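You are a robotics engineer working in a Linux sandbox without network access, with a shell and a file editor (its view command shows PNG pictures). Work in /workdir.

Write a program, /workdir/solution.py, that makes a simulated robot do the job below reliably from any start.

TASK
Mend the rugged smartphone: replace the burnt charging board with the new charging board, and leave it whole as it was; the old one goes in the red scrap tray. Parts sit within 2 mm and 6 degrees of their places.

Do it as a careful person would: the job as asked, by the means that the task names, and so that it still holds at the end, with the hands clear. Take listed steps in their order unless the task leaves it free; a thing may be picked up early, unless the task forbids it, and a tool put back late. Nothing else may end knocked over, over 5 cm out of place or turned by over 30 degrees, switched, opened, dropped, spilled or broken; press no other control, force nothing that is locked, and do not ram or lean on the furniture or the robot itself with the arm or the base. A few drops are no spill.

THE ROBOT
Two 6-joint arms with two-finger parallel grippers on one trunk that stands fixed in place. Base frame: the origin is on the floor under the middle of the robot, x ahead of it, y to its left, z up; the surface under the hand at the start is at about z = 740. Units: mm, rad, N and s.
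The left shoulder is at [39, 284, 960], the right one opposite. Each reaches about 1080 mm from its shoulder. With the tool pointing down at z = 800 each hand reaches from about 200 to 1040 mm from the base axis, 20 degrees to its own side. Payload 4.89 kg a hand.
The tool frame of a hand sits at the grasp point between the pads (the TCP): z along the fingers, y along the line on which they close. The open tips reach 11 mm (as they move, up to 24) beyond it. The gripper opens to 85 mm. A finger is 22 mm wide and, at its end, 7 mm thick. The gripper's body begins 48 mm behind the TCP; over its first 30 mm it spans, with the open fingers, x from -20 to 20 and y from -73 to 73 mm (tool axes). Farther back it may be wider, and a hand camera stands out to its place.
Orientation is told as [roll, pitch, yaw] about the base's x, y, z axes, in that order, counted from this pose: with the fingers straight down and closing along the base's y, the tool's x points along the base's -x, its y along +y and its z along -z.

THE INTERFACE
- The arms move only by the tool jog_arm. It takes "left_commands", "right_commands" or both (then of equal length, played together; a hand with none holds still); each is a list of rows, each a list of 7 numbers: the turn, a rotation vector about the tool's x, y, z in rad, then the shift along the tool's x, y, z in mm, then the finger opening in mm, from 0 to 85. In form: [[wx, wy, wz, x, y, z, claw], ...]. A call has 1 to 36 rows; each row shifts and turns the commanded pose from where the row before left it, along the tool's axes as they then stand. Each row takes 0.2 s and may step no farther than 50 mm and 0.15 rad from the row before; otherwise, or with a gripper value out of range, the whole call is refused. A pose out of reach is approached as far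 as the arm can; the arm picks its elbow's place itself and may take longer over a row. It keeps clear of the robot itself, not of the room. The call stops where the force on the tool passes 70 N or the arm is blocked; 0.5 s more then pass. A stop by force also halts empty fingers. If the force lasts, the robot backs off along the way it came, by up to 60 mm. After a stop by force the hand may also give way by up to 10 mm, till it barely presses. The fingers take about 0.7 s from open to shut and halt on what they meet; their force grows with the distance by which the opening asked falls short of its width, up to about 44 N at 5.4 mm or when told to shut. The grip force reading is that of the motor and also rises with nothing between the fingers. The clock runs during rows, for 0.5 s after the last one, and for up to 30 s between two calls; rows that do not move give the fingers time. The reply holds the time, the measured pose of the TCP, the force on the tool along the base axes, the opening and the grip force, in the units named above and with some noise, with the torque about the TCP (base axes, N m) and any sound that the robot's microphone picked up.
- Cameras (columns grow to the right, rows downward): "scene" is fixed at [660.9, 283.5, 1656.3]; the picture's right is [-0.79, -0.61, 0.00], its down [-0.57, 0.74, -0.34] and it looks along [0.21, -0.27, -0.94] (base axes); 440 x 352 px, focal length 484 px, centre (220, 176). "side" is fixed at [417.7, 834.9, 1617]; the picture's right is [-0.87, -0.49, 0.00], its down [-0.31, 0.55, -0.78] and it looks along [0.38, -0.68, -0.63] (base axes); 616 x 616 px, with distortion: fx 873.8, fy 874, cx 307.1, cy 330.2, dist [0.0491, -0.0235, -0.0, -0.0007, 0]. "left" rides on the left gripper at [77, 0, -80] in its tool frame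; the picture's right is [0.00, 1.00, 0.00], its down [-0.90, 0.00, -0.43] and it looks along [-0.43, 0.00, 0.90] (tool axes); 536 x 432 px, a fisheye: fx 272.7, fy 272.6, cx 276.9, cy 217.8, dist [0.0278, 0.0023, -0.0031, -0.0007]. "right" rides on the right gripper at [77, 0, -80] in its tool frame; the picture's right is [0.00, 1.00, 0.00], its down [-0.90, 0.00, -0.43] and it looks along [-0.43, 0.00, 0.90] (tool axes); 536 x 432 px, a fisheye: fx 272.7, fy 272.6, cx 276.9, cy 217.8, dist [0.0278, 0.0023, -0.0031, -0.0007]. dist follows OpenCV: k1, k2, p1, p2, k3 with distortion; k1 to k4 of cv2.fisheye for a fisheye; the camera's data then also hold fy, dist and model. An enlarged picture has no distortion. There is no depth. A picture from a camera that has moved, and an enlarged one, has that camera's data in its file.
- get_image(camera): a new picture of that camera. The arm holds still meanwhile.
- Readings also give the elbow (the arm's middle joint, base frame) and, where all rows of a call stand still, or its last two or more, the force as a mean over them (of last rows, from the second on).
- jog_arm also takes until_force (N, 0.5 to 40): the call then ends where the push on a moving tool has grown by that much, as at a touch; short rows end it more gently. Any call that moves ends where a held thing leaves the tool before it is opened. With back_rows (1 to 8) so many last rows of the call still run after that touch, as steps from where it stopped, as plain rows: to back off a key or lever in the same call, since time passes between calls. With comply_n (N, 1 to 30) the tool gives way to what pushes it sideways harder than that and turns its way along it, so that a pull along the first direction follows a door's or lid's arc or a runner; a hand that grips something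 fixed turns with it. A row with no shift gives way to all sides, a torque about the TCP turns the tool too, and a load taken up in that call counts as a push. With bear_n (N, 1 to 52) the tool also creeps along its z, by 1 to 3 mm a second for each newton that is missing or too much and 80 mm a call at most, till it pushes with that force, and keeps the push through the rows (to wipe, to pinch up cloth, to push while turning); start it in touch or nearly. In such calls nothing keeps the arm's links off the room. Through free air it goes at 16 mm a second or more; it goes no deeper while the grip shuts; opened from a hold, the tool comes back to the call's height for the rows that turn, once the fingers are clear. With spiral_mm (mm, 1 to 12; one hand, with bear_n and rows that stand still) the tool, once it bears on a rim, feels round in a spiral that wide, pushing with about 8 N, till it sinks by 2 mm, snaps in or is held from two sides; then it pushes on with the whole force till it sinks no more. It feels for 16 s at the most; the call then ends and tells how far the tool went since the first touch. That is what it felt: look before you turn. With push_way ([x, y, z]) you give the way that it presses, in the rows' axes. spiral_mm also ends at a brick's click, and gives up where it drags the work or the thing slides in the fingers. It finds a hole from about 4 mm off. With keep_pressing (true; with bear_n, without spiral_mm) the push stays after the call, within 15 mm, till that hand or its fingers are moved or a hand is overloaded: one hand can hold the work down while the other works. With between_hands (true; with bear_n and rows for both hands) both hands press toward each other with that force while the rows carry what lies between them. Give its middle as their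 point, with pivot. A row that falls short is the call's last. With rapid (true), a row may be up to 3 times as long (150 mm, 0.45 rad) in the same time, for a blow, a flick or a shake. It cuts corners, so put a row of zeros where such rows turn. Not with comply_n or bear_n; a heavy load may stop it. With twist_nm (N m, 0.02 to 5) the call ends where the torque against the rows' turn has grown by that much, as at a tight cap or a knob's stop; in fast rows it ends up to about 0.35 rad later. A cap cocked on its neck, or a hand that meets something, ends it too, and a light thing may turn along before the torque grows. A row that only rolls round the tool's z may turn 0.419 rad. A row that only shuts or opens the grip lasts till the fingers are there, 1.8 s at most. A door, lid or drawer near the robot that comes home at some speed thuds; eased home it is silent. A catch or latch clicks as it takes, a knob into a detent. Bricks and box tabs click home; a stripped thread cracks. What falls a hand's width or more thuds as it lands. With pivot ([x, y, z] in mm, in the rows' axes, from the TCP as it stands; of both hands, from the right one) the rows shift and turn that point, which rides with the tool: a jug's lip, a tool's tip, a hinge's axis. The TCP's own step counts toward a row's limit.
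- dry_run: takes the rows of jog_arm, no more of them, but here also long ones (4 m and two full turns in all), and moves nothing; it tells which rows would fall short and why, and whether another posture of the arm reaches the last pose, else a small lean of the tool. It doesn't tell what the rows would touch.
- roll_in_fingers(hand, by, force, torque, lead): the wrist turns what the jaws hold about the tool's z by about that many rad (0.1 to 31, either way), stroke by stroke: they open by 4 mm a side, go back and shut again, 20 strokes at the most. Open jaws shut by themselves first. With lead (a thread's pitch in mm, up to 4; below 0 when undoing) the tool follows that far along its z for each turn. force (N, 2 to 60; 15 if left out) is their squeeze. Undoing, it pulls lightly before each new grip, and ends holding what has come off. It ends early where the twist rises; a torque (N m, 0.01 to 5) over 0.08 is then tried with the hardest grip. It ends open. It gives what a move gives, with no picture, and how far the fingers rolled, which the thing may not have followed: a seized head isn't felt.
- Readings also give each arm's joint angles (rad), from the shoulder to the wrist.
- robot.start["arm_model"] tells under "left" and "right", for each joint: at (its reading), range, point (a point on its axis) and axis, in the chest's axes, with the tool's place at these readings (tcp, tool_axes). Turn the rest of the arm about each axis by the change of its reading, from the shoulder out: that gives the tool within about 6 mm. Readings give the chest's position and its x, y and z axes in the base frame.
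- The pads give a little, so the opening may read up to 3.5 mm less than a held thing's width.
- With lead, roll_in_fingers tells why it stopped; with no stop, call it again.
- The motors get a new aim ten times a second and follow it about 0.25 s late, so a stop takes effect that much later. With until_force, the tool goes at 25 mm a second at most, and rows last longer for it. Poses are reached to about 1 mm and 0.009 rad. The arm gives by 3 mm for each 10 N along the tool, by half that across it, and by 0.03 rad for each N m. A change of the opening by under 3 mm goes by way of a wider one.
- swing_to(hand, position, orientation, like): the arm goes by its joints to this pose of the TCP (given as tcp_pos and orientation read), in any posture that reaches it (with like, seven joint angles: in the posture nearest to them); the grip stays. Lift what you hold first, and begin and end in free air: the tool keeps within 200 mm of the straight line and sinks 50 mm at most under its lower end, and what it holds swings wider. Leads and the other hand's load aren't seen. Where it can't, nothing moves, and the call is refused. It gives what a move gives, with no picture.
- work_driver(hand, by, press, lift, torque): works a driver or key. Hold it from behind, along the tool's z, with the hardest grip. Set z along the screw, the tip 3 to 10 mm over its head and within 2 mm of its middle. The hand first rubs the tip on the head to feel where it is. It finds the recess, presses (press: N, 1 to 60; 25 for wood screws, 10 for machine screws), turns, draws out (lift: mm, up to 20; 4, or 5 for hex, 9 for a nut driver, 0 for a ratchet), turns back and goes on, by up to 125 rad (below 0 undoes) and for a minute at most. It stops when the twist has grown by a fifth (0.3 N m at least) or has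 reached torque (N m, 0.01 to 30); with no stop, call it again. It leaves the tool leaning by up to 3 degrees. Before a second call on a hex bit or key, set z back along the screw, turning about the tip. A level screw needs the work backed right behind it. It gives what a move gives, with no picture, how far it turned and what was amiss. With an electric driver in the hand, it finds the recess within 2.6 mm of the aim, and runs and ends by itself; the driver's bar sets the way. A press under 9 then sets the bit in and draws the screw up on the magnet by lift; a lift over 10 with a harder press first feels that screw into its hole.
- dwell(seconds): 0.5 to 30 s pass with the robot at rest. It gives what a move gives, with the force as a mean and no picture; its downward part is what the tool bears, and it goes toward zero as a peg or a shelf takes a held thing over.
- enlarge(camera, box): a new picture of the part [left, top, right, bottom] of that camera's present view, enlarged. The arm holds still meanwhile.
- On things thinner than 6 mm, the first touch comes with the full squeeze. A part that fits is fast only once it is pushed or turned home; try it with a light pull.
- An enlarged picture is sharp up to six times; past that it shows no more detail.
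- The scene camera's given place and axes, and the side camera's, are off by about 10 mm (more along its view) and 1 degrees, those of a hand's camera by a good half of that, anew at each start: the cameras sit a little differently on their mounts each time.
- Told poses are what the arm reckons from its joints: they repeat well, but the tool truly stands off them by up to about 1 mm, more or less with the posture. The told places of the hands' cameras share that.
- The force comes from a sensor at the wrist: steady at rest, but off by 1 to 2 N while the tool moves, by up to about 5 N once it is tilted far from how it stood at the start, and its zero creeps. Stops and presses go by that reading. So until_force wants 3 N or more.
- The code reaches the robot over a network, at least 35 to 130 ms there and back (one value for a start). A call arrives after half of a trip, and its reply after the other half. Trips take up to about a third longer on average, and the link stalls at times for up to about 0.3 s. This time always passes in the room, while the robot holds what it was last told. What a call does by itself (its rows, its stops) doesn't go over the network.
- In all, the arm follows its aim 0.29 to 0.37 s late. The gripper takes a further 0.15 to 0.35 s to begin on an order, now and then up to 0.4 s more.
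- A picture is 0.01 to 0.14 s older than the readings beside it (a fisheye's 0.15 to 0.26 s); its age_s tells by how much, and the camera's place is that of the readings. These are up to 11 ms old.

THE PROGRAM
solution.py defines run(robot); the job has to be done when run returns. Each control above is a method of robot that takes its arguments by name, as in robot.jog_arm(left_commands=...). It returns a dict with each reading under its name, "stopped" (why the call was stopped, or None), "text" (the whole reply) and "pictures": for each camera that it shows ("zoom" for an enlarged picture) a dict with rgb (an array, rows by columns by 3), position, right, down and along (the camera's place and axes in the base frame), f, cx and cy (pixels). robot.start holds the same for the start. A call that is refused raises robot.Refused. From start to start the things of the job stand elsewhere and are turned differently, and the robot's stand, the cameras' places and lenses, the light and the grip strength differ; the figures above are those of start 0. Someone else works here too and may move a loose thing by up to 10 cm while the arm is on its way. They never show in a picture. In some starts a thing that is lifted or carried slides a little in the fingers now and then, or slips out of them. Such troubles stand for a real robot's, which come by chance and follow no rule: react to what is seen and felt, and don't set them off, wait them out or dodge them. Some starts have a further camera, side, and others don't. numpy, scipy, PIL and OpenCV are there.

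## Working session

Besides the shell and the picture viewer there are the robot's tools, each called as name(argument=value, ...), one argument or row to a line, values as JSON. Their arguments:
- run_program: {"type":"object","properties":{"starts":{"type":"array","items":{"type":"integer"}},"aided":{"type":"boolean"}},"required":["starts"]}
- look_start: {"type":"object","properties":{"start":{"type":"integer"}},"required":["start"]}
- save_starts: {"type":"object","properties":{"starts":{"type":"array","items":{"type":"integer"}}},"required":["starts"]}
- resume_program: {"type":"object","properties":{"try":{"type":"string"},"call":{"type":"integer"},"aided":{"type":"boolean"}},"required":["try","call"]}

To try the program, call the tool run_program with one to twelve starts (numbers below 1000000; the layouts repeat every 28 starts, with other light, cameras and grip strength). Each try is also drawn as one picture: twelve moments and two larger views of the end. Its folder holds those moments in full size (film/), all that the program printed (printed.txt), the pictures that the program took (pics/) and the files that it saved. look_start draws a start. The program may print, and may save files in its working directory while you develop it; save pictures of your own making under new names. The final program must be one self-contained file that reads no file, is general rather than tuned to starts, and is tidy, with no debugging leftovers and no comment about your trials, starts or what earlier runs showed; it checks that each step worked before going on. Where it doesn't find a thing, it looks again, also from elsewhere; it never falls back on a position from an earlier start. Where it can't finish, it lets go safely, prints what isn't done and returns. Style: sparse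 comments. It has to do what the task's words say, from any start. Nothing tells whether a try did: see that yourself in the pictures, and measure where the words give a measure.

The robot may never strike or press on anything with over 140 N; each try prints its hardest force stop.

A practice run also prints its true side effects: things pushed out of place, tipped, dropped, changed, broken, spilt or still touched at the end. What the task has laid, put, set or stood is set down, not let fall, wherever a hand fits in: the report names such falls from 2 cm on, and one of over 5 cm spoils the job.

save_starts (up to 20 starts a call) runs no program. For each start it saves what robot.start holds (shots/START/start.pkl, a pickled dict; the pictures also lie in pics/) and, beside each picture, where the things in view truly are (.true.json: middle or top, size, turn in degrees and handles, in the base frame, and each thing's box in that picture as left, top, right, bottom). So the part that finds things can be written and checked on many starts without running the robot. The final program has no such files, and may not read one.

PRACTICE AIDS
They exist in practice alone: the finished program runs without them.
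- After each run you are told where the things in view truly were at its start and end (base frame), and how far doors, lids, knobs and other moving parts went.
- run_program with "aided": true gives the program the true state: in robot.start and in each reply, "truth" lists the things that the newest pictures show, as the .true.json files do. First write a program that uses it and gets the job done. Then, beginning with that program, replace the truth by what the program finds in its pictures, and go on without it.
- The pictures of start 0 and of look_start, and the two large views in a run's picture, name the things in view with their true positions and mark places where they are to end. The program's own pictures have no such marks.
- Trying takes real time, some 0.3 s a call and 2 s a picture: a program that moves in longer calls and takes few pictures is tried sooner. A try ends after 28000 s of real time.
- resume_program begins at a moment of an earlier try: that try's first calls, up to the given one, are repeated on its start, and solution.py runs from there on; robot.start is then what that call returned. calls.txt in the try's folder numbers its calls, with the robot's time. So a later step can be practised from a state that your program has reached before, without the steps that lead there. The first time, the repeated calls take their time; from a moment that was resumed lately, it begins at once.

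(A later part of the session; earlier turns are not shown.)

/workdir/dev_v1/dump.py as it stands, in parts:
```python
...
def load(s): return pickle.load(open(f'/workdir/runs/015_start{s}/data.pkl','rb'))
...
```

View /workdir/runs/037_start4020/film.png

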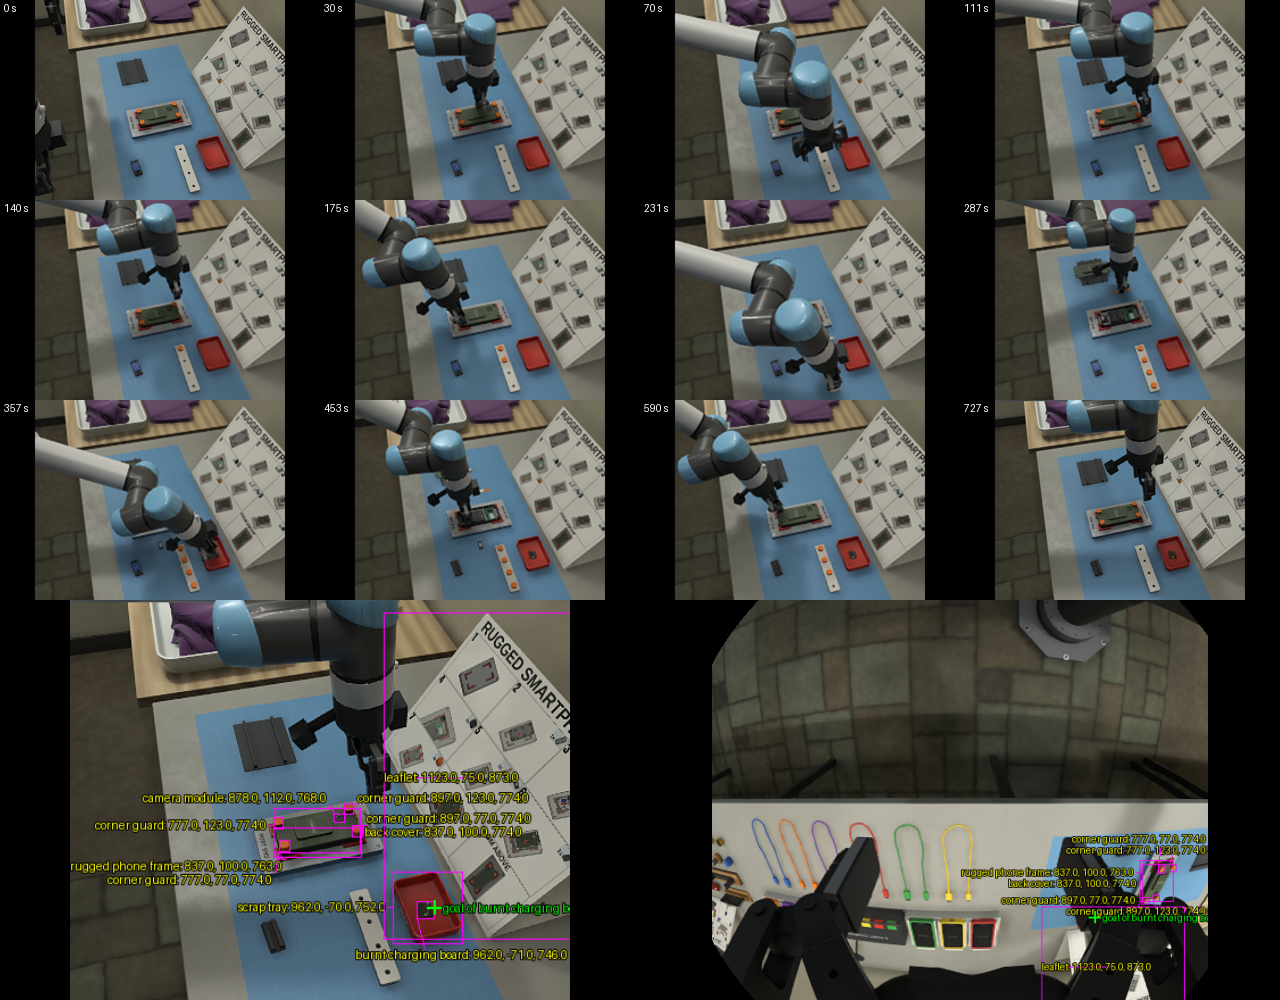

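```bash
cd /workdir; ls runs/037_start4020/pics | head -8; ls runs/037_start4020/pics | wc -l; cat runs/037_start4020/pics/$(ls runs/037_start4020/pics | grep json | sed -n 10p); echo
cat > dev/finds.py <<'E'
import sys, glob, json, os
for d in sorted(glob.glob(f'/workdir/runs/{sys.argv[1]}_*')):
    rows = []
    for f in sorted(glob.glob(d + '/pics/*.json')):
        if 'true' in f: continue
        j = json.load(open(f))
        rows.append((os.path.basename(f)[:-5], j['position']))
    high = [(n, [round(v) for v in p]) for n, p in rows if 'zoom' in n and p[2] > 965]
    print(os.path.basename(d), 'pics', len(rows), 'whole', sum('left' in n and 'zoom' not in n for n, _ in rows), 'search', [n.split('_')[0] for n, _ in high])
E
python3 dev/finds.py 037; python3 dev/finds.py 036
```

```text
000_left.json
000_left.png
000_right.json
000_right.png
000_scene.json
000_scene.png
000_side.json
000_side.png
184
{"position": [829.0, 173.6, 929.7], "right": [1.0, 0.0055, -0.0035], "down": [0.0064, -0.9011, 0.4336], "along": [-0.0007, -0.4336, -0.9011], "f": 489.4, "cx": 269.9, "cy": 258.8, "age_s": 0.224}
037_start4004 pics 86 whole 7 search ['302', '304']
037_start4015 pics 84 whole 7 search ['290', '292']
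037_start4016 pics 80 whole 7 search []
037_start4017 pics 79 whole 7 search []
037_start4018 pics 83 whole 7 search []
037_start4020 pics 92 whole 7 search []
037_start4021 pics 81 whole 7 search []
037_start4022 pics 84 whole 7 search ['305', '308']
037_start4023 pics 97 whole 7 search ['270', '272', '288', '290']
037_start4024 pics 84 whole 7 search ['296', '299']
037_start4025 pics 81 whole 9 search ['065', '068']
037_start4026 pics 85 whole 7 search []
036_start2007 pics 89 whole 7 search []
036_start2011 pics 92 whole 7 search []
036_start2997 pics 80 whole 7 search []
036_start2998 pics 80 whole 7 search []
036_start2999 pics 83 whole 7 search []
036_start3000 pics 81 whole 7 search []
036_start3001 pics 84 whole 7 search []
036_start3002 pics 89 whole 7 search ['095', '098', '183', '185']
036_start3003 pics 76 whole 7 search []
036_start3004 pics 99 whole 10 search ['132', '135']
036_start3005 pics 82 whole 7 search ['086', '089']
036_start3006 pics 78 whole 7 search []
```

```bash
cd /workdir; cat > dev/sheet.py <<'E'
import sys, glob, os, cv2, numpy as np
rows = []
for spec in sys.argv[2:]:
    d, n = spec.split(':'); n = int(n)
    fs = [f for f in sorted(glob.glob(f'/workdir/runs/{d}/pics/*.png')) if not os.path.basename(f).startswith('000')]
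    i = next(k for k, f in enumerate(fs) if int(os.path.basename(f)[:3]) == n)
    row = []
    for f in fs[max(0, i - 5):i + 4]:
        im = cv2.resize(cv2.imread(f), (215, 215), interpolation=cv2.INTER_AREA)
        cv2.putText(im, d[-4:] + ' ' + os.path.basename(f)[:3], (3, 14), 0, 0.5, (0, 255, 255), 1)
        row.append(im)
    rows.append(np.hstack(row))
cv2.imwrite(sys.argv[1], np.vstack(rows))
E
python3 dev/sheet.py tmp/s1.png 037_start4004:302 037_start4015:290 037_start4022:305 037_start4023:270 037_start4023:288 037_start4024:296 037_start4025:65
```

```text
(no output)
```

View /workdir/tmp/s1.png

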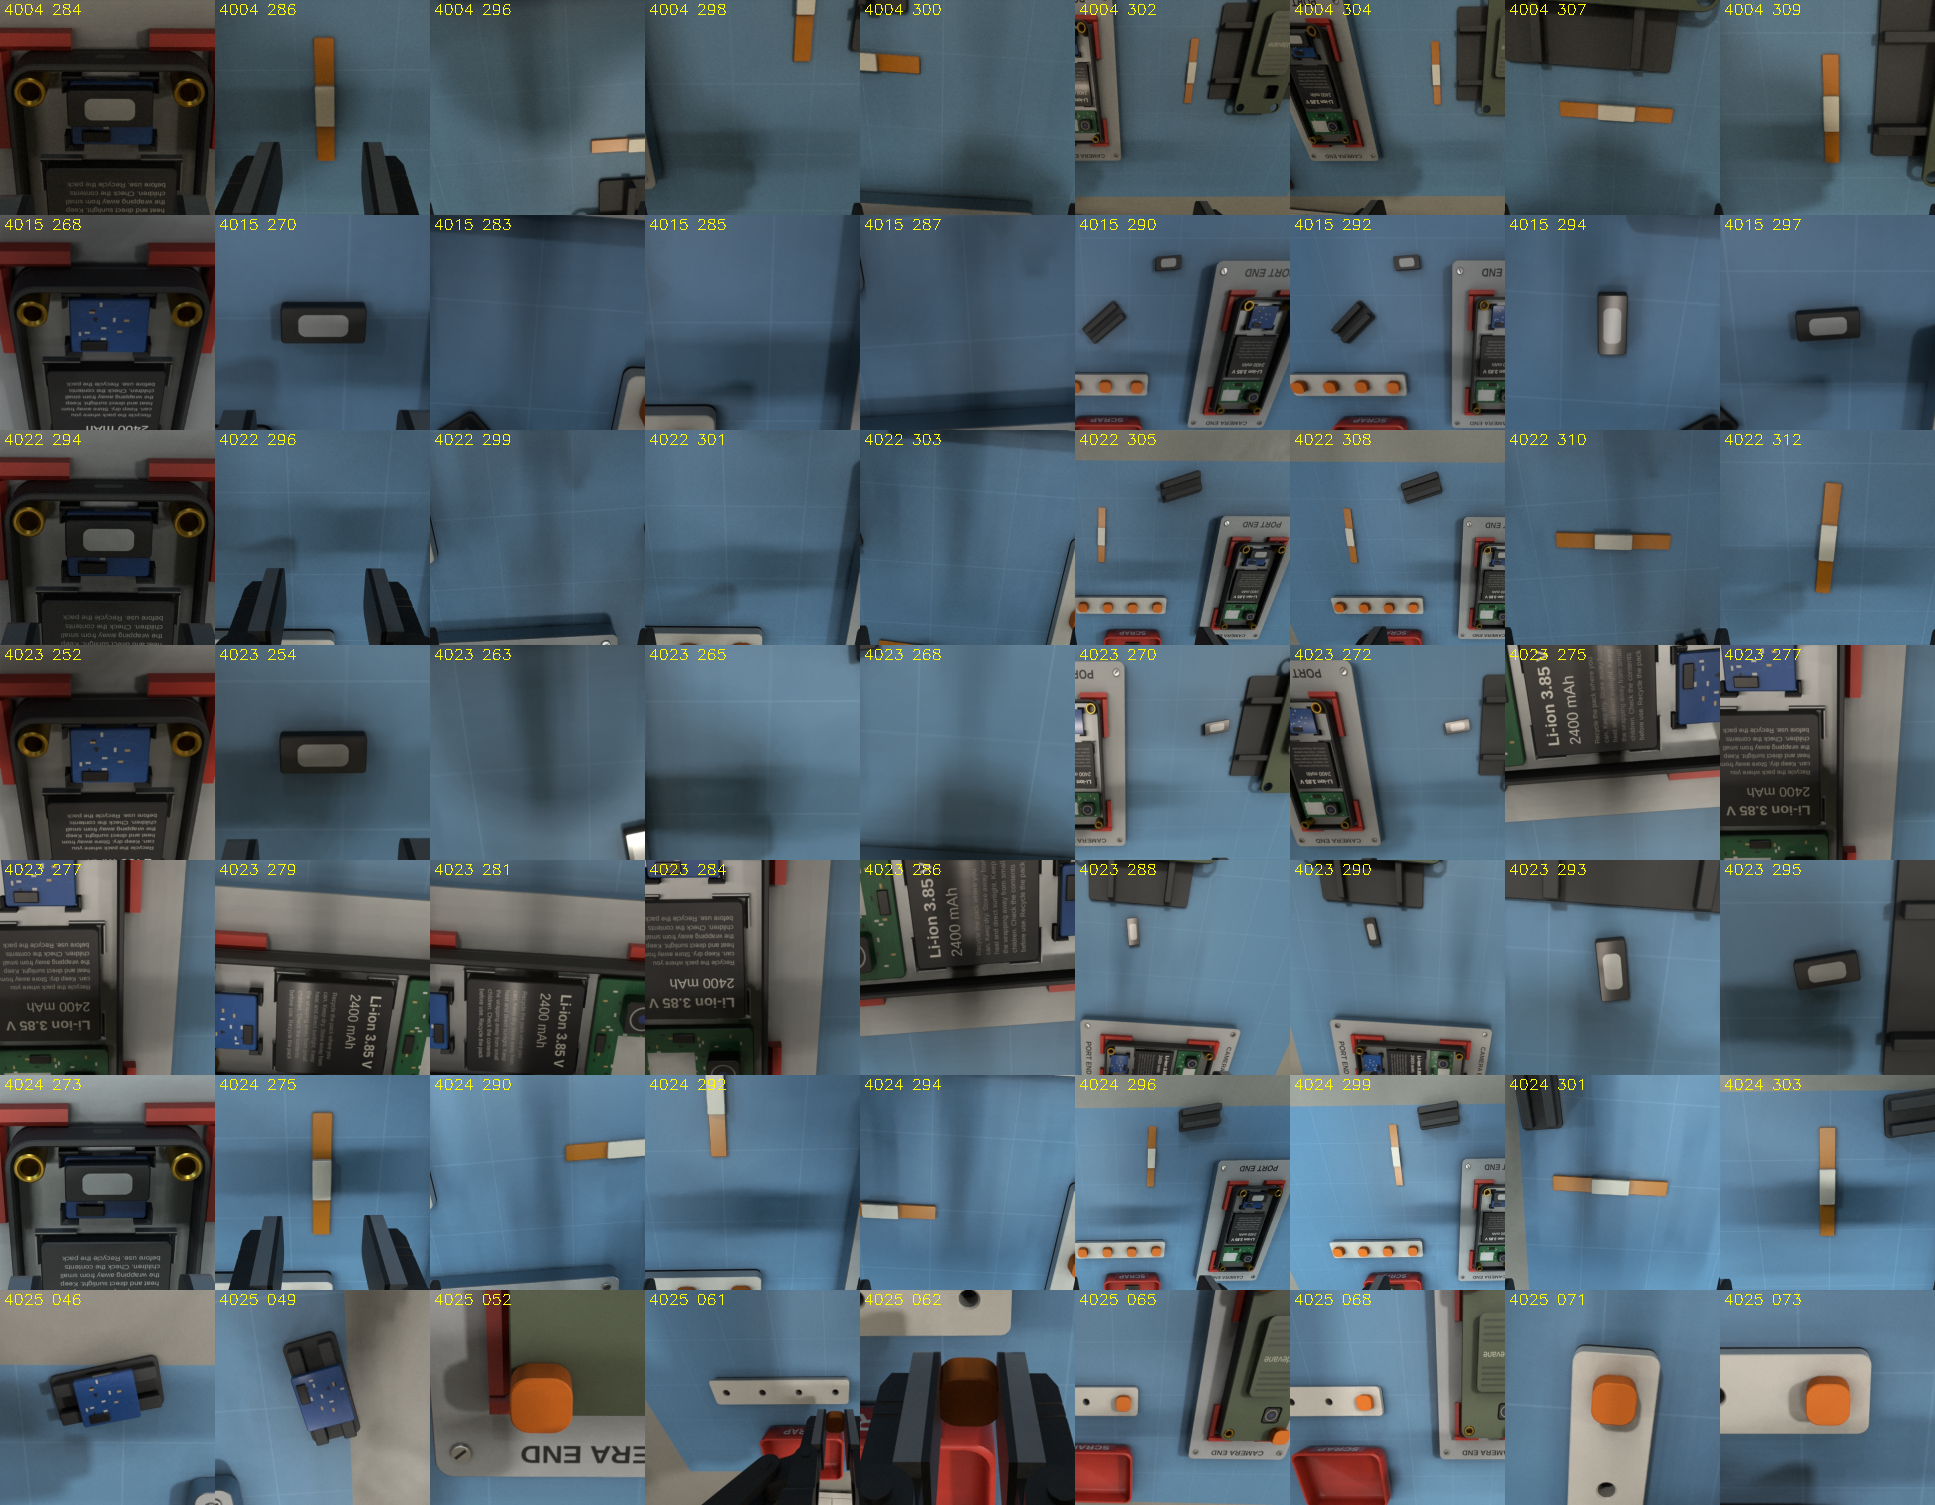

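run_program(
  starts=[4028,4029,4030,4031,4033,4034,4035,4036,4037,4038,4039,4040],
  aided=false,
)

```text
start 4028: the program ran to its end; ended at 676 s after 401 calls; force stops 0; side effects: none; picture: runs/038_start4028/film.png
truly, at the start (base frame, mm): charging board middle [677.0, 26.0, 753.0], turned -67.0 degrees; back cover middle [787.0, 100.0, 774.0], turned -90.0 degrees; rugged phone frame middle [787.0, 100.0, 763.0], turned -90.0 degrees; camera module middle [828.0, 112.0, 768.0], turned -90.0 degrees; corner guard middle [847.0, 123.0, 774.0], turned -90.0 degrees; corner guard middle [847.0, 77.0, 774.0], turned -90.0 degrees; corner guard middle [727.0, 123.0, 774.0], turned -90.0 degrees; corner guard middle [727.0, 77.0, 774.0], turned -90.0 degrees; red scrap tray top [912.0, -70.0, 744.0], turned -90.0 degrees; cover rest middle [747.0, 345.0, 745.0], turned -90.0 degrees; spares rest middle [677.0, 26.0, 745.0], turned -67.0 degrees; pin block middle [822.0, -90.0, 745.0], turned -90.0 degrees; yellow lead middle [681.0, -467.0, 742.0]
truly, at the end (base frame, mm): phone battery middle [781.0, 100.0, 761.0], turned -90.0 degrees; charging board middle [738.0, 100.0, 762.0], turned -90.0 degrees; back cover middle [787.0, 99.0, 774.0], turned -90.0 degrees; rugged phone frame middle [787.0, 100.0, 763.0], turned -90.0 degrees; main board middle [826.0, 100.0, 761.0], turned -90.0 degrees; camera module middle [828.0, 112.0, 768.0], turned -90.0 degrees; loudspeaker middle [734.0, 100.0, 766.0], turned -90.0 degrees; link cable middle [780.0, 95.0, 767.0], turned -90.0 degrees; corner guard middle [847.0, 123.0, 774.0], turned -91.0 degrees; corner guard middle [847.0, 77.0, 774.0], turned -90.0 degrees; corner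 guard middle [727.0, 123.0, 774.0], turned -90.0 degrees; corner guard middle [727.0, 77.0, 774.0], turned -90.0 degrees; burnt charging board middle [912.0, -70.0, 746.0], turned -90.0 degrees; red scrap tray top [912.0, -70.0, 744.0], turned -90.0 degrees; scrap tray middle [912.0, -70.0, 752.0], turned -90.0 degrees; pin block middle [822.0, -90.0, 745.0], turned -90.0 degrees
Done: the new charging board is in, the phone is closed and the burnt board is in the scrap tray.

start 4029: the program ran to its end; ended at 613 s after 388 calls; force stops 0; side effects: none; picture: runs/038_start4029/film.png
truly, at the start (base frame, mm): charging board middle [592.0, -31.0, 753.0], turned -64.0 degrees; back cover middle [787.0, 0.0, 774.0], turned -90.0 degrees; rugged phone frame middle [787.0, 0.0, 763.0], turned -90.0 degrees; camera module middle [828.0, 12.0, 768.0], turned -90.0 degrees; corner guard middle [847.0, 23.0, 774.0], turned -90.0 degrees; corner guard middle [847.0, -23.0, 774.0], turned -90.0 degrees; corner guard middle [727.0, 23.0, 774.0], turned -90.0 degrees; corner guard middle [727.0, -23.0, 774.0], turned -90.0 degrees; red scrap tray top [912.0, -170.0, 744.0], turned -90.0 degrees; cover rest middle [747.0, 245.0, 745.0], turned -90.0 degrees; spares rest middle [592.0, -31.0, 745.0], turned -64.0 degrees; pin block middle [822.0, -190.0, 745.0], turned -90.0 degrees; scrap tray middle [912.0, -170.0, 752.0], turned -90.0 degrees; yellow lead middle [681.0, -567.0, 742.0]; yellow small plug middle [799.0, -544.0, 744.0], turned -90.0 degrees
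truly, at the end (base frame, mm): phone battery middle [781.0, 0.0, 761.0], turned -90.0 degrees; charging board middle [738.0, 0.0, 762.0], turned -90.0 degrees; back cover middle [787.0, -1.0, 774.0], turned -90.0 degrees; rugged phone frame middle [787.0, 0.0, 763.0], turned -90.0 degrees; main board middle [825.0, 0.0, 761.0], turned -90.0 degrees; camera module middle [828.0, 12.0, 768.0], turned -90.0 degrees; loudspeaker middle [733.0, 0.0, 766.0], turned -90.0 degrees; link cable middle [780.0, -5.0, 767.0], turned -90.0 degrees; corner guard middle [847.0, 23.0, 774.0], turned -90.0 degrees; corner guard middle [847.0, -23.0, 774.0], turned -90.0 degrees; corner guard middle [727.0, 23.0, 774.0], turned -90.0 degrees; corner guard middle [727.0, -23.0, 774.0], turned -89.0 degrees; burnt charging board middle [912.0, -170.0, 746.0], turned -121.0 degrees; red scrap tray top [912.0, -170.0, 744.0], turned -90.0 degrees; scrap tray middle [912.0, -170.0, 752.0], turned -90.0 degrees; pin block middle [822.0, -190.0, 745.0], turned -90.0 degrees
Done: the new charging board is in, the phone is closed and the burnt board is in the scrap tray.

start 4030: the program ran to its end; ended at 696 s after 404 calls; force stops 0; side effects: none; picture: runs/038_start4030/film.png
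truly, at the start (base frame, mm): charging board middle [716.0, -40.0, 753.0], turned -97.0 degrees; back cover middle [837.0, 100.0, 774.0], turned -90.0 degrees; rugged phone frame middle [837.0, 100.0, 763.0], turned -90.0 degrees; camera module middle [878.0, 112.0, 768.0], turned -90.0 degrees; corner guard middle [897.0, 123.0, 774.0], turned -90.0 degrees; corner guard middle [897.0, 77.0, 774.0], turned -90.0 degrees; corner guard middle [777.0, 123.0, 774.0], turned -90.0 degrees; corner guard middle [777.0, 77.0, 774.0], turned -90.0 degrees; red scrap tray top [962.0, -70.0, 744.0], turned -90.0 degrees; spares rest middle [716.0, -40.0, 745.0], turned -97.0 degrees; yellow lead middle [731.0, -467.0, 742.0]; pin block middle [872.0, -90.0, 745.0], turned -90.0 degrees; yellow small plug middle [849.0, -444.0, 744.0], turned -90.0 degrees; cover rest middle [797.0, 345.0, 745.0], turned -90.0 degrees; yellow wide plug middle [849.0, -492.0, 744.0], turned -90.0 degrees; loan phone middle [976.0, -405.0, 773.0], turned -90.0 degrees
truly, at the end (base frame, mm): phone battery middle [831.0, 100.0, 761.0], turned -90.0 degrees; charging board middle [788.0, 100.0, 762.0], turned -90.0 degrees; back cover middle [837.0, 100.0, 774.0], turned -90.0 degrees; rugged phone frame middle [837.0, 100.0, 763.0], turned -90.0 degrees; main board middle [876.0, 100.0, 761.0], turned -90.0 degrees; camera module middle [878.0, 112.0, 768.0], turned -90.0 degrees; loudspeaker middle [784.0, 100.0, 766.0], turned -90.0 degrees; link cable middle [830.0, 95.0, 767.0], turned -90.0 degrees; corner guard middle [897.0, 123.0, 774.0], turned -90.0 degrees; corner guard middle [897.0, 77.0, 774.0], turned -90.0 degrees; corner guard middle [777.0, 123.0, 774.0], turned -90.0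 degrees; corner guard middle [777.0, 77.0, 774.0], turned -90.0 degrees; burnt charging board middle [962.0, -71.0, 746.0], turned -100.0 degrees; red scrap tray top [962.0, -70.0, 744.0], turned -90.0 degrees; scrap tray middle [962.0, -70.0, 752.0], turned -90.0 degrees; pin block middle [872.0, -90.0, 745.0], turned -90.0 degrees
Done: the new charging board is in, the phone is closed and the burnt board is in the scrap tray.

start 4031: the program ran to its end; ended at 591 s after 359 calls; force stops 0; side effects: none; picture: runs/038_start4031/film.png
truly, at the start (base frame, mm): charging board middle [655.0, -109.0, 753.0], turned -63.0 degrees; back cover middle [787.0, 50.0, 774.0], turned -90.0 degrees; rugged phone frame middle [787.0, 50.0, 763.0], turned -90.0 degrees; camera module middle [828.0, 62.0, 768.0], turned -90.0 degrees; corner guard middle [847.0, 73.0, 774.0], turned -90.0 degrees; corner guard middle [847.0, 27.0, 774.0], turned -90.0 degrees; corner guard middle [727.0, 73.0, 774.0], turned -90.0 degrees; corner guard middle [727.0, 27.0, 774.0], turned -90.0 degrees; red scrap tray top [912.0, -120.0, 744.0], turned -90.0 degrees; cover rest middle [747.0, 295.0, 745.0], turned -90.0 degrees; spares rest middle [655.0, -109.0, 745.0], turned -63.0 degrees; pin block middle [822.0, -140.0, 745.0], turned -90.0 degrees
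truly, at the end (base frame, mm): phone battery middle [781.0, 50.0, 761.0], turned -90.0 degrees; charging board middle [738.0, 50.0, 762.0], turned -90.0 degrees; back cover middle [787.0, 50.0, 774.0], turned -90.0 degrees; rugged phone frame middle [787.0, 50.0, 763.0], turned -90.0 degrees; main board middle [825.0, 50.0, 761.0], turned -90.0 degrees; camera module middle [828.0, 62.0, 768.0], turned -90.0 degrees; loudspeaker middle [733.0, 50.0, 766.0], turned -90.0 degrees; link cable middle [780.0, 45.0, 767.0], turned -90.0 degrees; corner guard middle [847.0, 73.0, 774.0], turned -90.0 degrees; corner guard middle [847.0, 27.0, 774.0], turned -90.0 degrees; corner guard middle [727.0, 73.0, 774.0], turned -90.0 degrees; corner guard middle [727.0, 27.0, 774.0], turned -90.0 degrees; burnt charging board middle [912.0, -120.0, 746.0], turned -100.0 degrees; red scrap tray top [912.0, -120.0, 744.0], turned -90.0 degrees; scrap tray middle [912.0, -120.0, 752.0], turned -90.0 degrees; pin block middle [822.0, -140.0, 745.0], turned -90.0 degrees
Done: the new charging board is in, the phone is closed and the burnt board is in the scrap tray.

start 4033: the program ran to its end; ended at 665 s after 407 calls; force stops 0; side effects: none; picture: runs/038_start4033/film.png
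truly, at the start (base frame, mm): charging board middle [706.0, 1.0, 753.0], turned -82.0 degrees; back cover middle [837.0, 100.0, 774.0], turned -90.0 degrees; rugged phone frame middle [837.0, 100.0, 763.0], turned -90.0 degrees; camera module middle [878.0, 112.0, 768.0], turned -90.0 degrees; corner guard middle [897.0, 123.0, 774.0], turned -90.0 degrees; corner guard middle [897.0, 77.0, 774.0], turned -90.0 degrees; corner guard middle [777.0, 123.0, 774.0], turned -90.0 degrees; corner guard middle [777.0, 77.0, 774.0], turned -90.0 degrees; red scrap tray top [962.0, -70.0, 744.0], turned -90.0 degrees; spares rest middle [706.0, 1.0, 745.0], turned -82.0 degrees; cover rest middle [797.0, 345.0, 745.0], turned -90.0 degrees; pin block middle [872.0, -90.0, 745.0], turned -90.0 degrees
truly, at the end (base frame, mm): phone battery middle [831.0, 100.0, 761.0], turned -90.0 degrees; charging board middle [788.0, 100.0, 762.0], turned -90.0 degrees; back cover middle [837.0, 100.0, 774.0], turned -90.0 degrees; rugged phone frame middle [837.0, 100.0, 763.0], turned -90.0 degrees; main board middle [876.0, 100.0, 761.0], turned -90.0 degrees; camera module middle [878.0, 112.0, 768.0], turned -90.0 degrees; loudspeaker middle [784.0, 100.0, 766.0], turned -90.0 degrees; link cable middle [830.0, 95.0, 767.0], turned -90.0 degrees; corner guard middle [897.0, 123.0, 774.0], turned -90.0 degrees; corner guard middle [897.0, 77.0, 774.0], turned -90.0 degrees; corner guard middle [777.0, 123.0, 774.0], turned -90.0 degrees; corner guard middle [777.0, 77.0, 774.0], turned -90.0 degrees; burnt charging board middle [962.0, -70.0, 746.0], turned -100.0 degrees; red scrap tray top [962.0, -70.0, 744.0], turned -90.0 degrees; scrap tray middle [962.0, -70.0, 752.0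], turned -90.0 degrees; leaflet middle [1121.0, 49.0, 873.0], turned -89.0 degrees
Done: the new charging board is in, the phone is closed and the burnt board is in the scrap tray.

start 4034: the program ran to its end; ended at 637 s after 387 calls; force stops 0; side effects: none; picture: runs/038_start4034/film.png
truly, at the start (base frame, mm): charging board middle [715.0, 37.0, 753.0], turned -59.0 degrees; back cover middle [837.0, 150.0, 774.0], turned -90.0 degrees; rugged phone frame middle [837.0, 150.0, 763.0], turned -90.0 degrees; camera module middle [878.0, 162.0, 768.0], turned -90.0 degrees; corner guard middle [897.0, 173.0, 774.0], turned -90.0 degrees; corner guard middle [897.0, 127.0, 774.0], turned -90.0 degrees; corner guard middle [777.0, 173.0, 774.0], turned -90.0 degrees; corner guard middle [777.0, 127.0, 774.0], turned -90.0 degrees; red scrap tray top [962.0, -20.0, 744.0], turned -90.0 degrees; cover rest middle [797.0, 395.0, 745.0], turned -90.0 degrees; spares rest middle [715.0, 37.0, 745.0], turned -59.0 degrees; yellow lead middle [731.0, -417.0, 742.0]
truly, at the end (base frame, mm): phone battery middle [831.0, 150.0, 761.0], turned -90.0 degrees; charging board middle [788.0, 150.0, 762.0], turned -90.0 degrees; back cover middle [837.0, 150.0, 774.0], turned -90.0 degrees; rugged phone frame middle [837.0, 150.0, 763.0], turned -90.0 degrees; main board middle [876.0, 150.0, 761.0], turned -90.0 degrees; camera module middle [878.0, 162.0, 768.0], turned -90.0 degrees; loudspeaker middle [784.0, 150.0, 766.0], turned -90.0 degrees; link cable middle [830.0, 145.0, 767.0], turned -90.0 degrees; corner guard middle [897.0, 173.0, 774.0], turned -90.0 degrees; corner guard middle [897.0, 127.0, 774.0], turned -90.0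 degrees; corner guard middle [777.0, 173.0, 774.0], turned -90.0 degrees; corner guard middle [777.0, 127.0, 774.0], turned -90.0 degrees; burnt charging board middle [962.0, -20.0, 746.0], turned -90.0 degrees; red scrap tray top [962.0, -20.0, 744.0], turned -90.0 degrees; scrap tray middle [962.0, -20.0, 752.0], turned -90.0 degrees; pin block middle [872.0, -40.0, 745.0], turned -90.0 degrees
Done: the new charging board is in, the phone is closed and the burnt board is in the scrap tray.

start 4035: the program ran to its end; ended at 754 s after 430 calls; force stops 0; side effects: none; picture: runs/038_start4035/film.png
truly, at the start (base frame, mm): charging board middle [775.0, -98.0, 753.0], turned -127.0 degrees; back cover middle [837.0, 50.0, 774.0], turned -90.0 degrees; rugged phone frame middle [837.0, 50.0, 763.0], turned -90.0 degrees; camera module middle [878.0, 62.0, 768.0], turned -90.0 degrees; corner guard middle [897.0, 73.0, 774.0], turned -90.0 degrees; corner guard middle [897.0, 27.0, 774.0], turned -90.0 degrees; corner guard middle [777.0, 73.0, 774.0], turned -90.0 degrees; corner guard middle [777.0, 27.0, 774.0], turned -90.0 degrees; red scrap tray top [962.0, -120.0, 744.0], turned -90.0 degrees; spares rest middle [775.0, -98.0, 745.0], turned -127.0 degrees; cover rest middle [797.0, 295.0, 745.0], turned -90.0 degrees; pin block middle [872.0, -140.0, 745.0], turned -90.0 degrees; yellow lead middle [731.0, -517.0, 742.0]
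truly, at the end (base frame, mm): phone battery middle [831.0, 50.0, 761.0], turned -90.0 degrees; charging board middle [788.0, 50.0, 762.0], turned -90.0 degrees; back cover middle [837.0, 50.0, 774.0], turned -90.0 degrees; rugged phone frame middle [837.0, 50.0, 763.0], turned -90.0 degrees; main board middle [876.0, 50.0, 761.0], turned -90.0 degrees; camera module middle [878.0, 62.0, 768.0], turned -90.0 degrees; loudspeaker middle [784.0, 50.0, 766.0], turned -90.0 degrees; link cable middle [830.0, 45.0, 767.0], turned -90.0 degrees; corner guard middle [897.0, 73.0, 774.0], turned -90.0 degrees; corner guard middle [897.0, 27.0, 774.0], turned -91.0 degrees; corner guard middle [777.0, 73.0, 774.0], turned -90.0 degrees; corner guard middle [777.0, 27.0, 774.0], turned -90.0 degrees; burnt charging board middle [974.0, -141.0, 746.0], turned -162.0 degrees; red scrap tray top [962.0, -120.0, 744.0], turned -90.0 degrees; scrap tray middle [962.0, -120.0, 752.0], turned -90.0 degrees; leaflet middle [1122.0, -7.0, 873.0], turned -90.0 degrees
Done: the new charging board is in, the phone is closed and the burnt board is in the scrap tray.

start 4036: the program ran to its end; ended at 561 s after 379 calls; force stops 0; side effects: none; picture: runs/038_start4036/film.png
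truly, at the start (base frame, mm): charging board middle [604.0, -20.0, 753.0], turned -95.0 degrees; back cover middle [787.0, 50.0, 774.0], turned -90.0 degrees; rugged phone frame middle [787.0, 50.0, 763.0], turned -90.0 degrees; camera module middle [828.0, 62.0, 768.0], turned -90.0 degrees; corner guard middle [847.0, 73.0, 774.0], turned -90.0 degrees; corner guard middle [847.0, 27.0, 774.0], turned -90.0 degrees; corner guard middle [727.0, 73.0, 774.0], turned -90.0 degrees; corner guard middle [727.0, 27.0, 774.0], turned -90.0 degrees; red scrap tray top [723.0, -183.0, 744.0], turned 23.0 degrees; cover rest middle [747.0, 295.0, 745.0], turned -90.0 degrees; spares rest middle [604.0, -20.0, 745.0], turned -95.0 degrees; scrap tray middle [723.0, -183.0, 752.0], turned 23.0 degrees; pin block middle [822.0, -140.0, 745.0], turned -90.0 degrees; purple shorts middle [717.0, 709.0, 774.0], its own corners (two of the hem, then the upper outer ends) [[633.0, 650.0, 745.0], [717.0, 628.0, 745.0], [811.0, 701.0, 763.0], [776.0, 662.0, 745.0]], the middle of its top edge [827.0, 732.0, 746.0], 19% lying open
truly, at the end (base frame, mm): phone battery middle [781.0, 50.0, 761.0], turned -90.0 degrees; charging board middle [738.0, 50.0, 762.0], turned -90.0 degrees; back cover middle [787.0, 50.0, 774.0], turned -90.0 degrees; rugged phone frame middle [787.0, 50.0, 763.0], turned -90.0 degrees; main board middle [826.0, 50.0, 761.0], turned -90.0 degrees; camera module middle [828.0, 62.0, 768.0], turned -90.0 degrees; loudspeaker middle [734.0, 50.0, 766.0], turned -90.0 degrees; link cable middle [780.0, 45.0, 767.0], turned -90.0 degrees; corner guard middle [847.0, 73.0, 774.0], turned -90.0 degrees; corner guard middle [847.0, 27.0, 774.0], turned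 -90.0 degrees; corner guard middle [727.0, 73.0, 774.0], turned -90.0 degrees; corner guard middle [727.0, 27.0, 774.0], turned -90.0 degrees; burnt charging board middle [723.0, -183.0, 746.0], turned -107.0 degrees; red scrap tray top [723.0, -183.0, 744.0], turned 23.0 degrees; leaflet middle [1072.0, 38.0, 873.0], turned -97.0 degrees; pin block middle [822.0, -140.0, 745.0], turned -90.0 degrees
Done: the new charging board is in, the phone is closed and the burnt board is in the scrap tray.

start 4037: the program ran to its end; ended at 737 s after 471 calls; force stops 0; side effects: none; picture: runs/038_start4037/film.png
truly, at the start (base frame, mm): charging board middle [709.0, 16.0, 753.0], turned -55.0 degrees; back cover middle [837.0, 100.0, 774.0], turned -90.0 degrees; rugged phone frame middle [837.0, 100.0, 763.0], turned -90.0 degrees; camera module middle [878.0, 112.0, 768.0], turned -90.0 degrees; corner guard middle [897.0, 123.0, 774.0], turned -90.0 degrees; corner guard middle [897.0, 77.0, 774.0], turned -90.0 degrees; corner guard middle [777.0, 123.0, 774.0], turned -90.0 degrees; corner guard middle [777.0, 77.0, 774.0], turned -90.0 degrees; red scrap tray top [962.0, -70.0, 744.0], turned -90.0 degrees; cover rest middle [797.0, 345.0, 745.0], turned -90.0 degrees; spares rest middle [709.0, 16.0, 745.0], turned -55.0 degrees; pin block middle [872.0, -90.0, 745.0], turned -90.0 degrees; yellow lead middle [731.0, -467.0, 742.0]
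truly, at the end (base frame, mm): phone battery middle [831.0, 100.0, 761.0], turned -90.0 degrees; charging board middle [788.0, 100.0, 762.0], turned -90.0 degrees; back cover middle [837.0, 100.0, 774.0], turned -90.0 degrees; rugged phone frame middle [837.0, 100.0, 763.0], turned -90.0 degrees; main board middle [876.0, 100.0, 761.0], turned -90.0 degrees; camera module middle [878.0, 112.0, 768.0], turned -90.0 degrees; loudspeaker middle [784.0, 100.0, 766.0], turned -90.0 degrees; link cable middle [830.0, 95.0, 767.0], turned -90.0 degrees; corner guard middle [897.0, 123.0, 774.0], turned -90.0 degrees; corner guard middle [897.0, 77.0, 774.0], turned -90.0 degrees; corner guard middle [777.0, 123.0, 774.0], turned -90.0 degrees; corner guard middle [777.0, 77.0, 774.0], turned -90.0 degrees; burnt charging board middle [961.0, -71.0, 746.0], turned -100.0 degrees; red scrap tray top [962.0, -70.0, 744.0], turned -90.0 degrees; scrap tray middle [962.0, -70.0, 752.0], turned -90.0 degrees; pin block middle [872.0, -90.0, 745.0], turned -90.0 degrees
Done: the new charging board is in, the phone is closed and the burnt board is in the scrap tray.

start 4038: the program ran to its end; ended at 779 s after 492 calls; force stops 0; side effects: none; picture: runs/038_start4038/film.png
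truly, at the start (base frame, mm): charging board middle [780.0, -72.0, 753.0], turned -126.0 degrees; back cover middle [837.0, 50.0, 774.0], turned -90.0 degrees; rugged phone frame middle [837.0, 50.0, 763.0], turned -90.0 degrees; camera module middle [878.0, 62.0, 768.0], turned -90.0 degrees; corner guard middle [897.0, 73.0, 774.0], turned -90.0 degrees; corner guard middle [897.0, 27.0, 774.0], turned -90.0 degrees; corner guard middle [777.0, 73.0, 774.0], turned -90.0 degrees; corner guard middle [777.0, 27.0, 774.0], turned -90.0 degrees; red scrap tray top [670.0, -71.0, 744.0], turned 55.0 degrees; scrap tray middle [670.0, -71.0, 752.0], turned 55.0 degrees; cover rest middle [797.0, 295.0, 745.0], turned -90.0 degrees; spares rest middle [780.0, -72.0, 745.0], turned -126.0 degrees; pin block middle [872.0, -140.0, 745.0], turned -90.0 degrees
truly, at the end (base frame, mm): phone battery middle [831.0, 50.0, 761.0], turned -90.0 degrees; charging board middle [788.0, 50.0, 762.0], turned -90.0 degrees; back cover middle [837.0, 50.0, 774.0], turned -90.0 degrees; rugged phone frame middle [837.0, 50.0, 763.0], turned -90.0 degrees; main board middle [876.0, 50.0, 761.0], turned -90.0 degrees; camera module middle [878.0, 62.0, 768.0], turned -90.0 degrees; loudspeaker middle [784.0, 50.0, 766.0], turned -91.0 degrees; link cable middle [830.0, 45.0, 767.0], turned -90.0 degrees; corner guard middle [897.0, 73.0, 774.0], turned -90.0 degrees; corner guard middle [897.0, 27.0, 774.0], turned -93.0 degrees; corner guard middle [777.0, 73.0, 774.0], turned -90.0 degrees; corner guard middle [777.0, 27.0, 774.0], turned -90.0 degrees; burnt charging board middle [670.0, -71.0, 746.0], turned -86.0 degrees; red scrap tray top [670.0, -71.0, 744.0], turned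 55.0 degrees; leaflet middle [1096.0, 125.0, 873.0], turned -78.0 degrees; spares rest middle [780.0, -72.0, 745.0], turned -126.0 degrees
Done: the new charging board is in, the phone is closed and the burnt board is in the scrap tray.

start 4039: the program ran to its end; ended at 568 s after 364 calls; force stops 0; side effects: none; picture: runs/038_start4039/film.png
truly, at the start (base frame, mm): charging board middle [760.0, 60.0, 753.0], turned -91.0 degrees; back cover middle [787.0, 150.0, 774.0], turned -90.0 degrees; rugged phone frame middle [787.0, 150.0, 763.0], turned -90.0 degrees; camera module middle [828.0, 162.0, 768.0], turned -90.0 degrees; corner guard middle [847.0, 173.0, 774.0], turned -90.0 degrees; corner guard middle [847.0, 127.0, 774.0], turned -90.0 degrees; corner guard middle [727.0, 173.0, 774.0], turned -90.0 degrees; corner guard middle [727.0, 127.0, 774.0], turned -90.0 degrees; red scrap tray top [633.0, 151.0, 744.0], turned 5.0 degrees; pin block middle [822.0, -40.0, 745.0], turned -90.0 degrees; spares rest middle [760.0, 60.0, 745.0], turned -91.0 degrees; scrap tray middle [633.0, 151.0, 752.0], turned 5.0 degrees; cover rest middle [747.0, 395.0, 745.0], turned -90.0 degrees; yellow lead middle [681.0, -417.0, 742.0]; yellow small plug middle [799.0, -394.0, 744.0], turned -90.0 degrees
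truly, at the end (base frame, mm): phone battery middle [781.0, 150.0, 761.0], turned -90.0 degrees; charging board middle [738.0, 150.0, 762.0], turned -90.0 degrees; back cover middle [787.0, 150.0, 774.0], turned -90.0 degrees; rugged phone frame middle [787.0, 150.0, 763.0], turned -90.0 degrees; main board middle [826.0, 150.0, 761.0], turned -90.0 degrees; camera module middle [828.0, 162.0, 768.0], turned -90.0 degrees; loudspeaker middle [734.0, 150.0, 766.0], turned -90.0 degrees; link cable middle [780.0, 145.0, 767.0], turned -90.0 degrees; corner guard middle [847.0, 173.0, 774.0], turned -91.0 degrees; corner guard middle [847.0, 127.0, 774.0], turned -90.0 degrees; corner guard middle [727.0, 173.0, 774.0], turned -90.0 degrees; corner guard middle [727.0, 127.0, 774.0], turned -90.0 degrees; burnt charging board middle [633.0, 151.0, 746.0], turned -85.0 degrees; red scrap tray top [633.0, 151.0, 744.0], turned 5.0 degrees; spares rest middle [760.0, 60.0, 745.0], turned -91.0 degrees; pin block middle [822.0, -40.0, 745.0], turned -90.0 degrees
Done: the new charging board is in, the phone is closed and the burnt board is in the scrap tray.

start 4040: the program ran to its end; ended at 604 s after 384 calls; force stops 0; side effects: none; picture: runs/038_start4040/film.png
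truly, at the start (base frame, mm): charging board middle [727.0, 8.0, 753.0], turned -87.0 degrees; back cover middle [787.0, 150.0, 774.0], turned -90.0 degrees; rugged phone frame middle [787.0, 150.0, 763.0], turned -90.0 degrees; camera module middle [828.0, 162.0, 768.0], turned -90.0 degrees; corner guard middle [847.0, 173.0, 774.0], turned -90.0 degrees; corner guard middle [847.0, 127.0, 774.0], turned -90.0 degrees; corner guard middle [727.0, 173.0, 774.0], turned -90.0 degrees; corner guard middle [727.0, 127.0, 774.0], turned -90.0 degrees; red scrap tray top [912.0, -20.0, 744.0], turned -90.0 degrees; cover rest middle [747.0, 395.0, 745.0], turned -90.0 degrees; spares rest middle [727.0, 8.0, 745.0], turned -87.0 degrees; pin block middle [822.0, -40.0, 745.0], turned -90.0 degrees; yellow lead middle [681.0, -417.0, 742.0]; yellow small plug middle [799.0, -394.0, 744.0], turned -90.0 degrees; yellow wide plug middle [799.0, -442.0, 744.0], turned -90.0 degrees; loan phone middle [926.0, -355.0, 773.0], turned -90.0 degrees
truly, at the end (base frame, mm): phone battery middle [781.0, 150.0, 761.0], turned -90.0 degrees; charging board middle [738.0, 150.0, 762.0], turned -90.0 degrees; back cover middle [787.0, 150.0, 774.0], turned -90.0 degrees; rugged phone frame middle [787.0, 150.0, 763.0], turned -90.0 degrees; main board middle [826.0, 150.0, 761.0], turned -90.0 degrees; camera module middle [828.0, 162.0, 768.0], turned -90.0 degrees; loudspeaker middle [734.0, 150.0, 766.0], turned -90.0 degrees; link cable middle [780.0, 145.0, 767.0], turned -90.0 degrees; corner guard middle [847.0, 173.0, 774.0], turned -90.0 degrees; corner guard middle [847.0, 127.0, 774.0], turned -91.0 degrees; corner guard middle [727.0, 173.0, 774.0], turned -91.0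 degrees; corner guard middle [727.0, 127.0, 774.0], turned -91.0 degrees; burnt charging board middle [911.0, -20.0, 746.0], turned -90.0 degrees; red scrap tray top [912.0, -20.0, 744.0], turned -90.0 degrees; scrap tray middle [912.0, -20.0, 752.0], turned -90.0 degrees; pin block middle [822.0, -40.0, 745.0], turned -90.0 degrees
Done: the new charging board is in, the phone is closed and the burnt board is in the scrap tray.
```

```bash
cd /workdir; python3 dev/finds.py 038; for d in runs/037_* runs/038_*; do echo -n "$(basename $d): "; ls $d/pics | grep -E '_left.png' | grep -v ^000 | cut -c1-3 | tr '\n' ' '; echo; done
```

```text
038_start4028 pics 93 whole 7 search ['055', '057', '106', '109']
038_start4029 pics 80 whole 7 search []
038_start4030 pics 83 whole 7 search ['105', '107']
038_start4031 pics 77 whole 7 search []
038_start4033 pics 87 whole 7 search ['316', '318']
038_start4034 pics 87 whole 7 search []
038_start4035 pics 96 whole 7 search ['221', '223']
038_start4036 pics 77 whole 7 search []
038_start4037 pics 91 whole 7 search ['388']
038_start4038 pics 103 whole 7 search ['115', '118']
038_start4039 pics 77 whole 7 search []
038_start4040 pics 78 whole 7 search []
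037_start4004: 004 006 025 028 159 183 
037_start4015: 004 006 025 028 177 208 
037_start4016: 004 006 025 028 182 207 
037_start4017: 004 006 025 028 171 198 
037_start4018: 004 006 025 028 179 201 
037_start4020: 004 006 025 028 178 202 
037_start4021: 004 006 025 028 170 198 
037_start4022: 003 006 025 028 171 197 
037_start4023: 004 006 025 028 171 192 
037_start4024: 004 006 025 028 167 188 
037_start4025: 004 006 009 011 030 033 172 198 
037_start4026: 004 006 026 028 168 192 
038_start4028: 004 006 025 028 183 204 
038_start4029: 004 006 025 028 169 195 
038_start4030: 004 006 026 028 181 211 
038_start4031: 004 006 025 028 163 185 
038_start4033: 004 006 025 028 171 196 
038_start4034: 004 006 025 028 175 195 
038_start4035: 003 006 025 028 161 186 
038_start4036: 004 006 025 028 162 191 
038_start4037: 004 006 025 028 172 193 
038_start4038: 004 006 025 028 177 199 
038_start4039: 004 006 025 028 159 189 
038_start4040: 004 006 025 028 170 194 
```

```bash
cd /workdir; python3 dev/sheet.py tmp/s2.png 038_start4028:55 038_start4028:106 038_start4030:105 038_start4033:316 038_start4035:221 038_start4037:388 038_start4038:115
```

```text
(no output)
```

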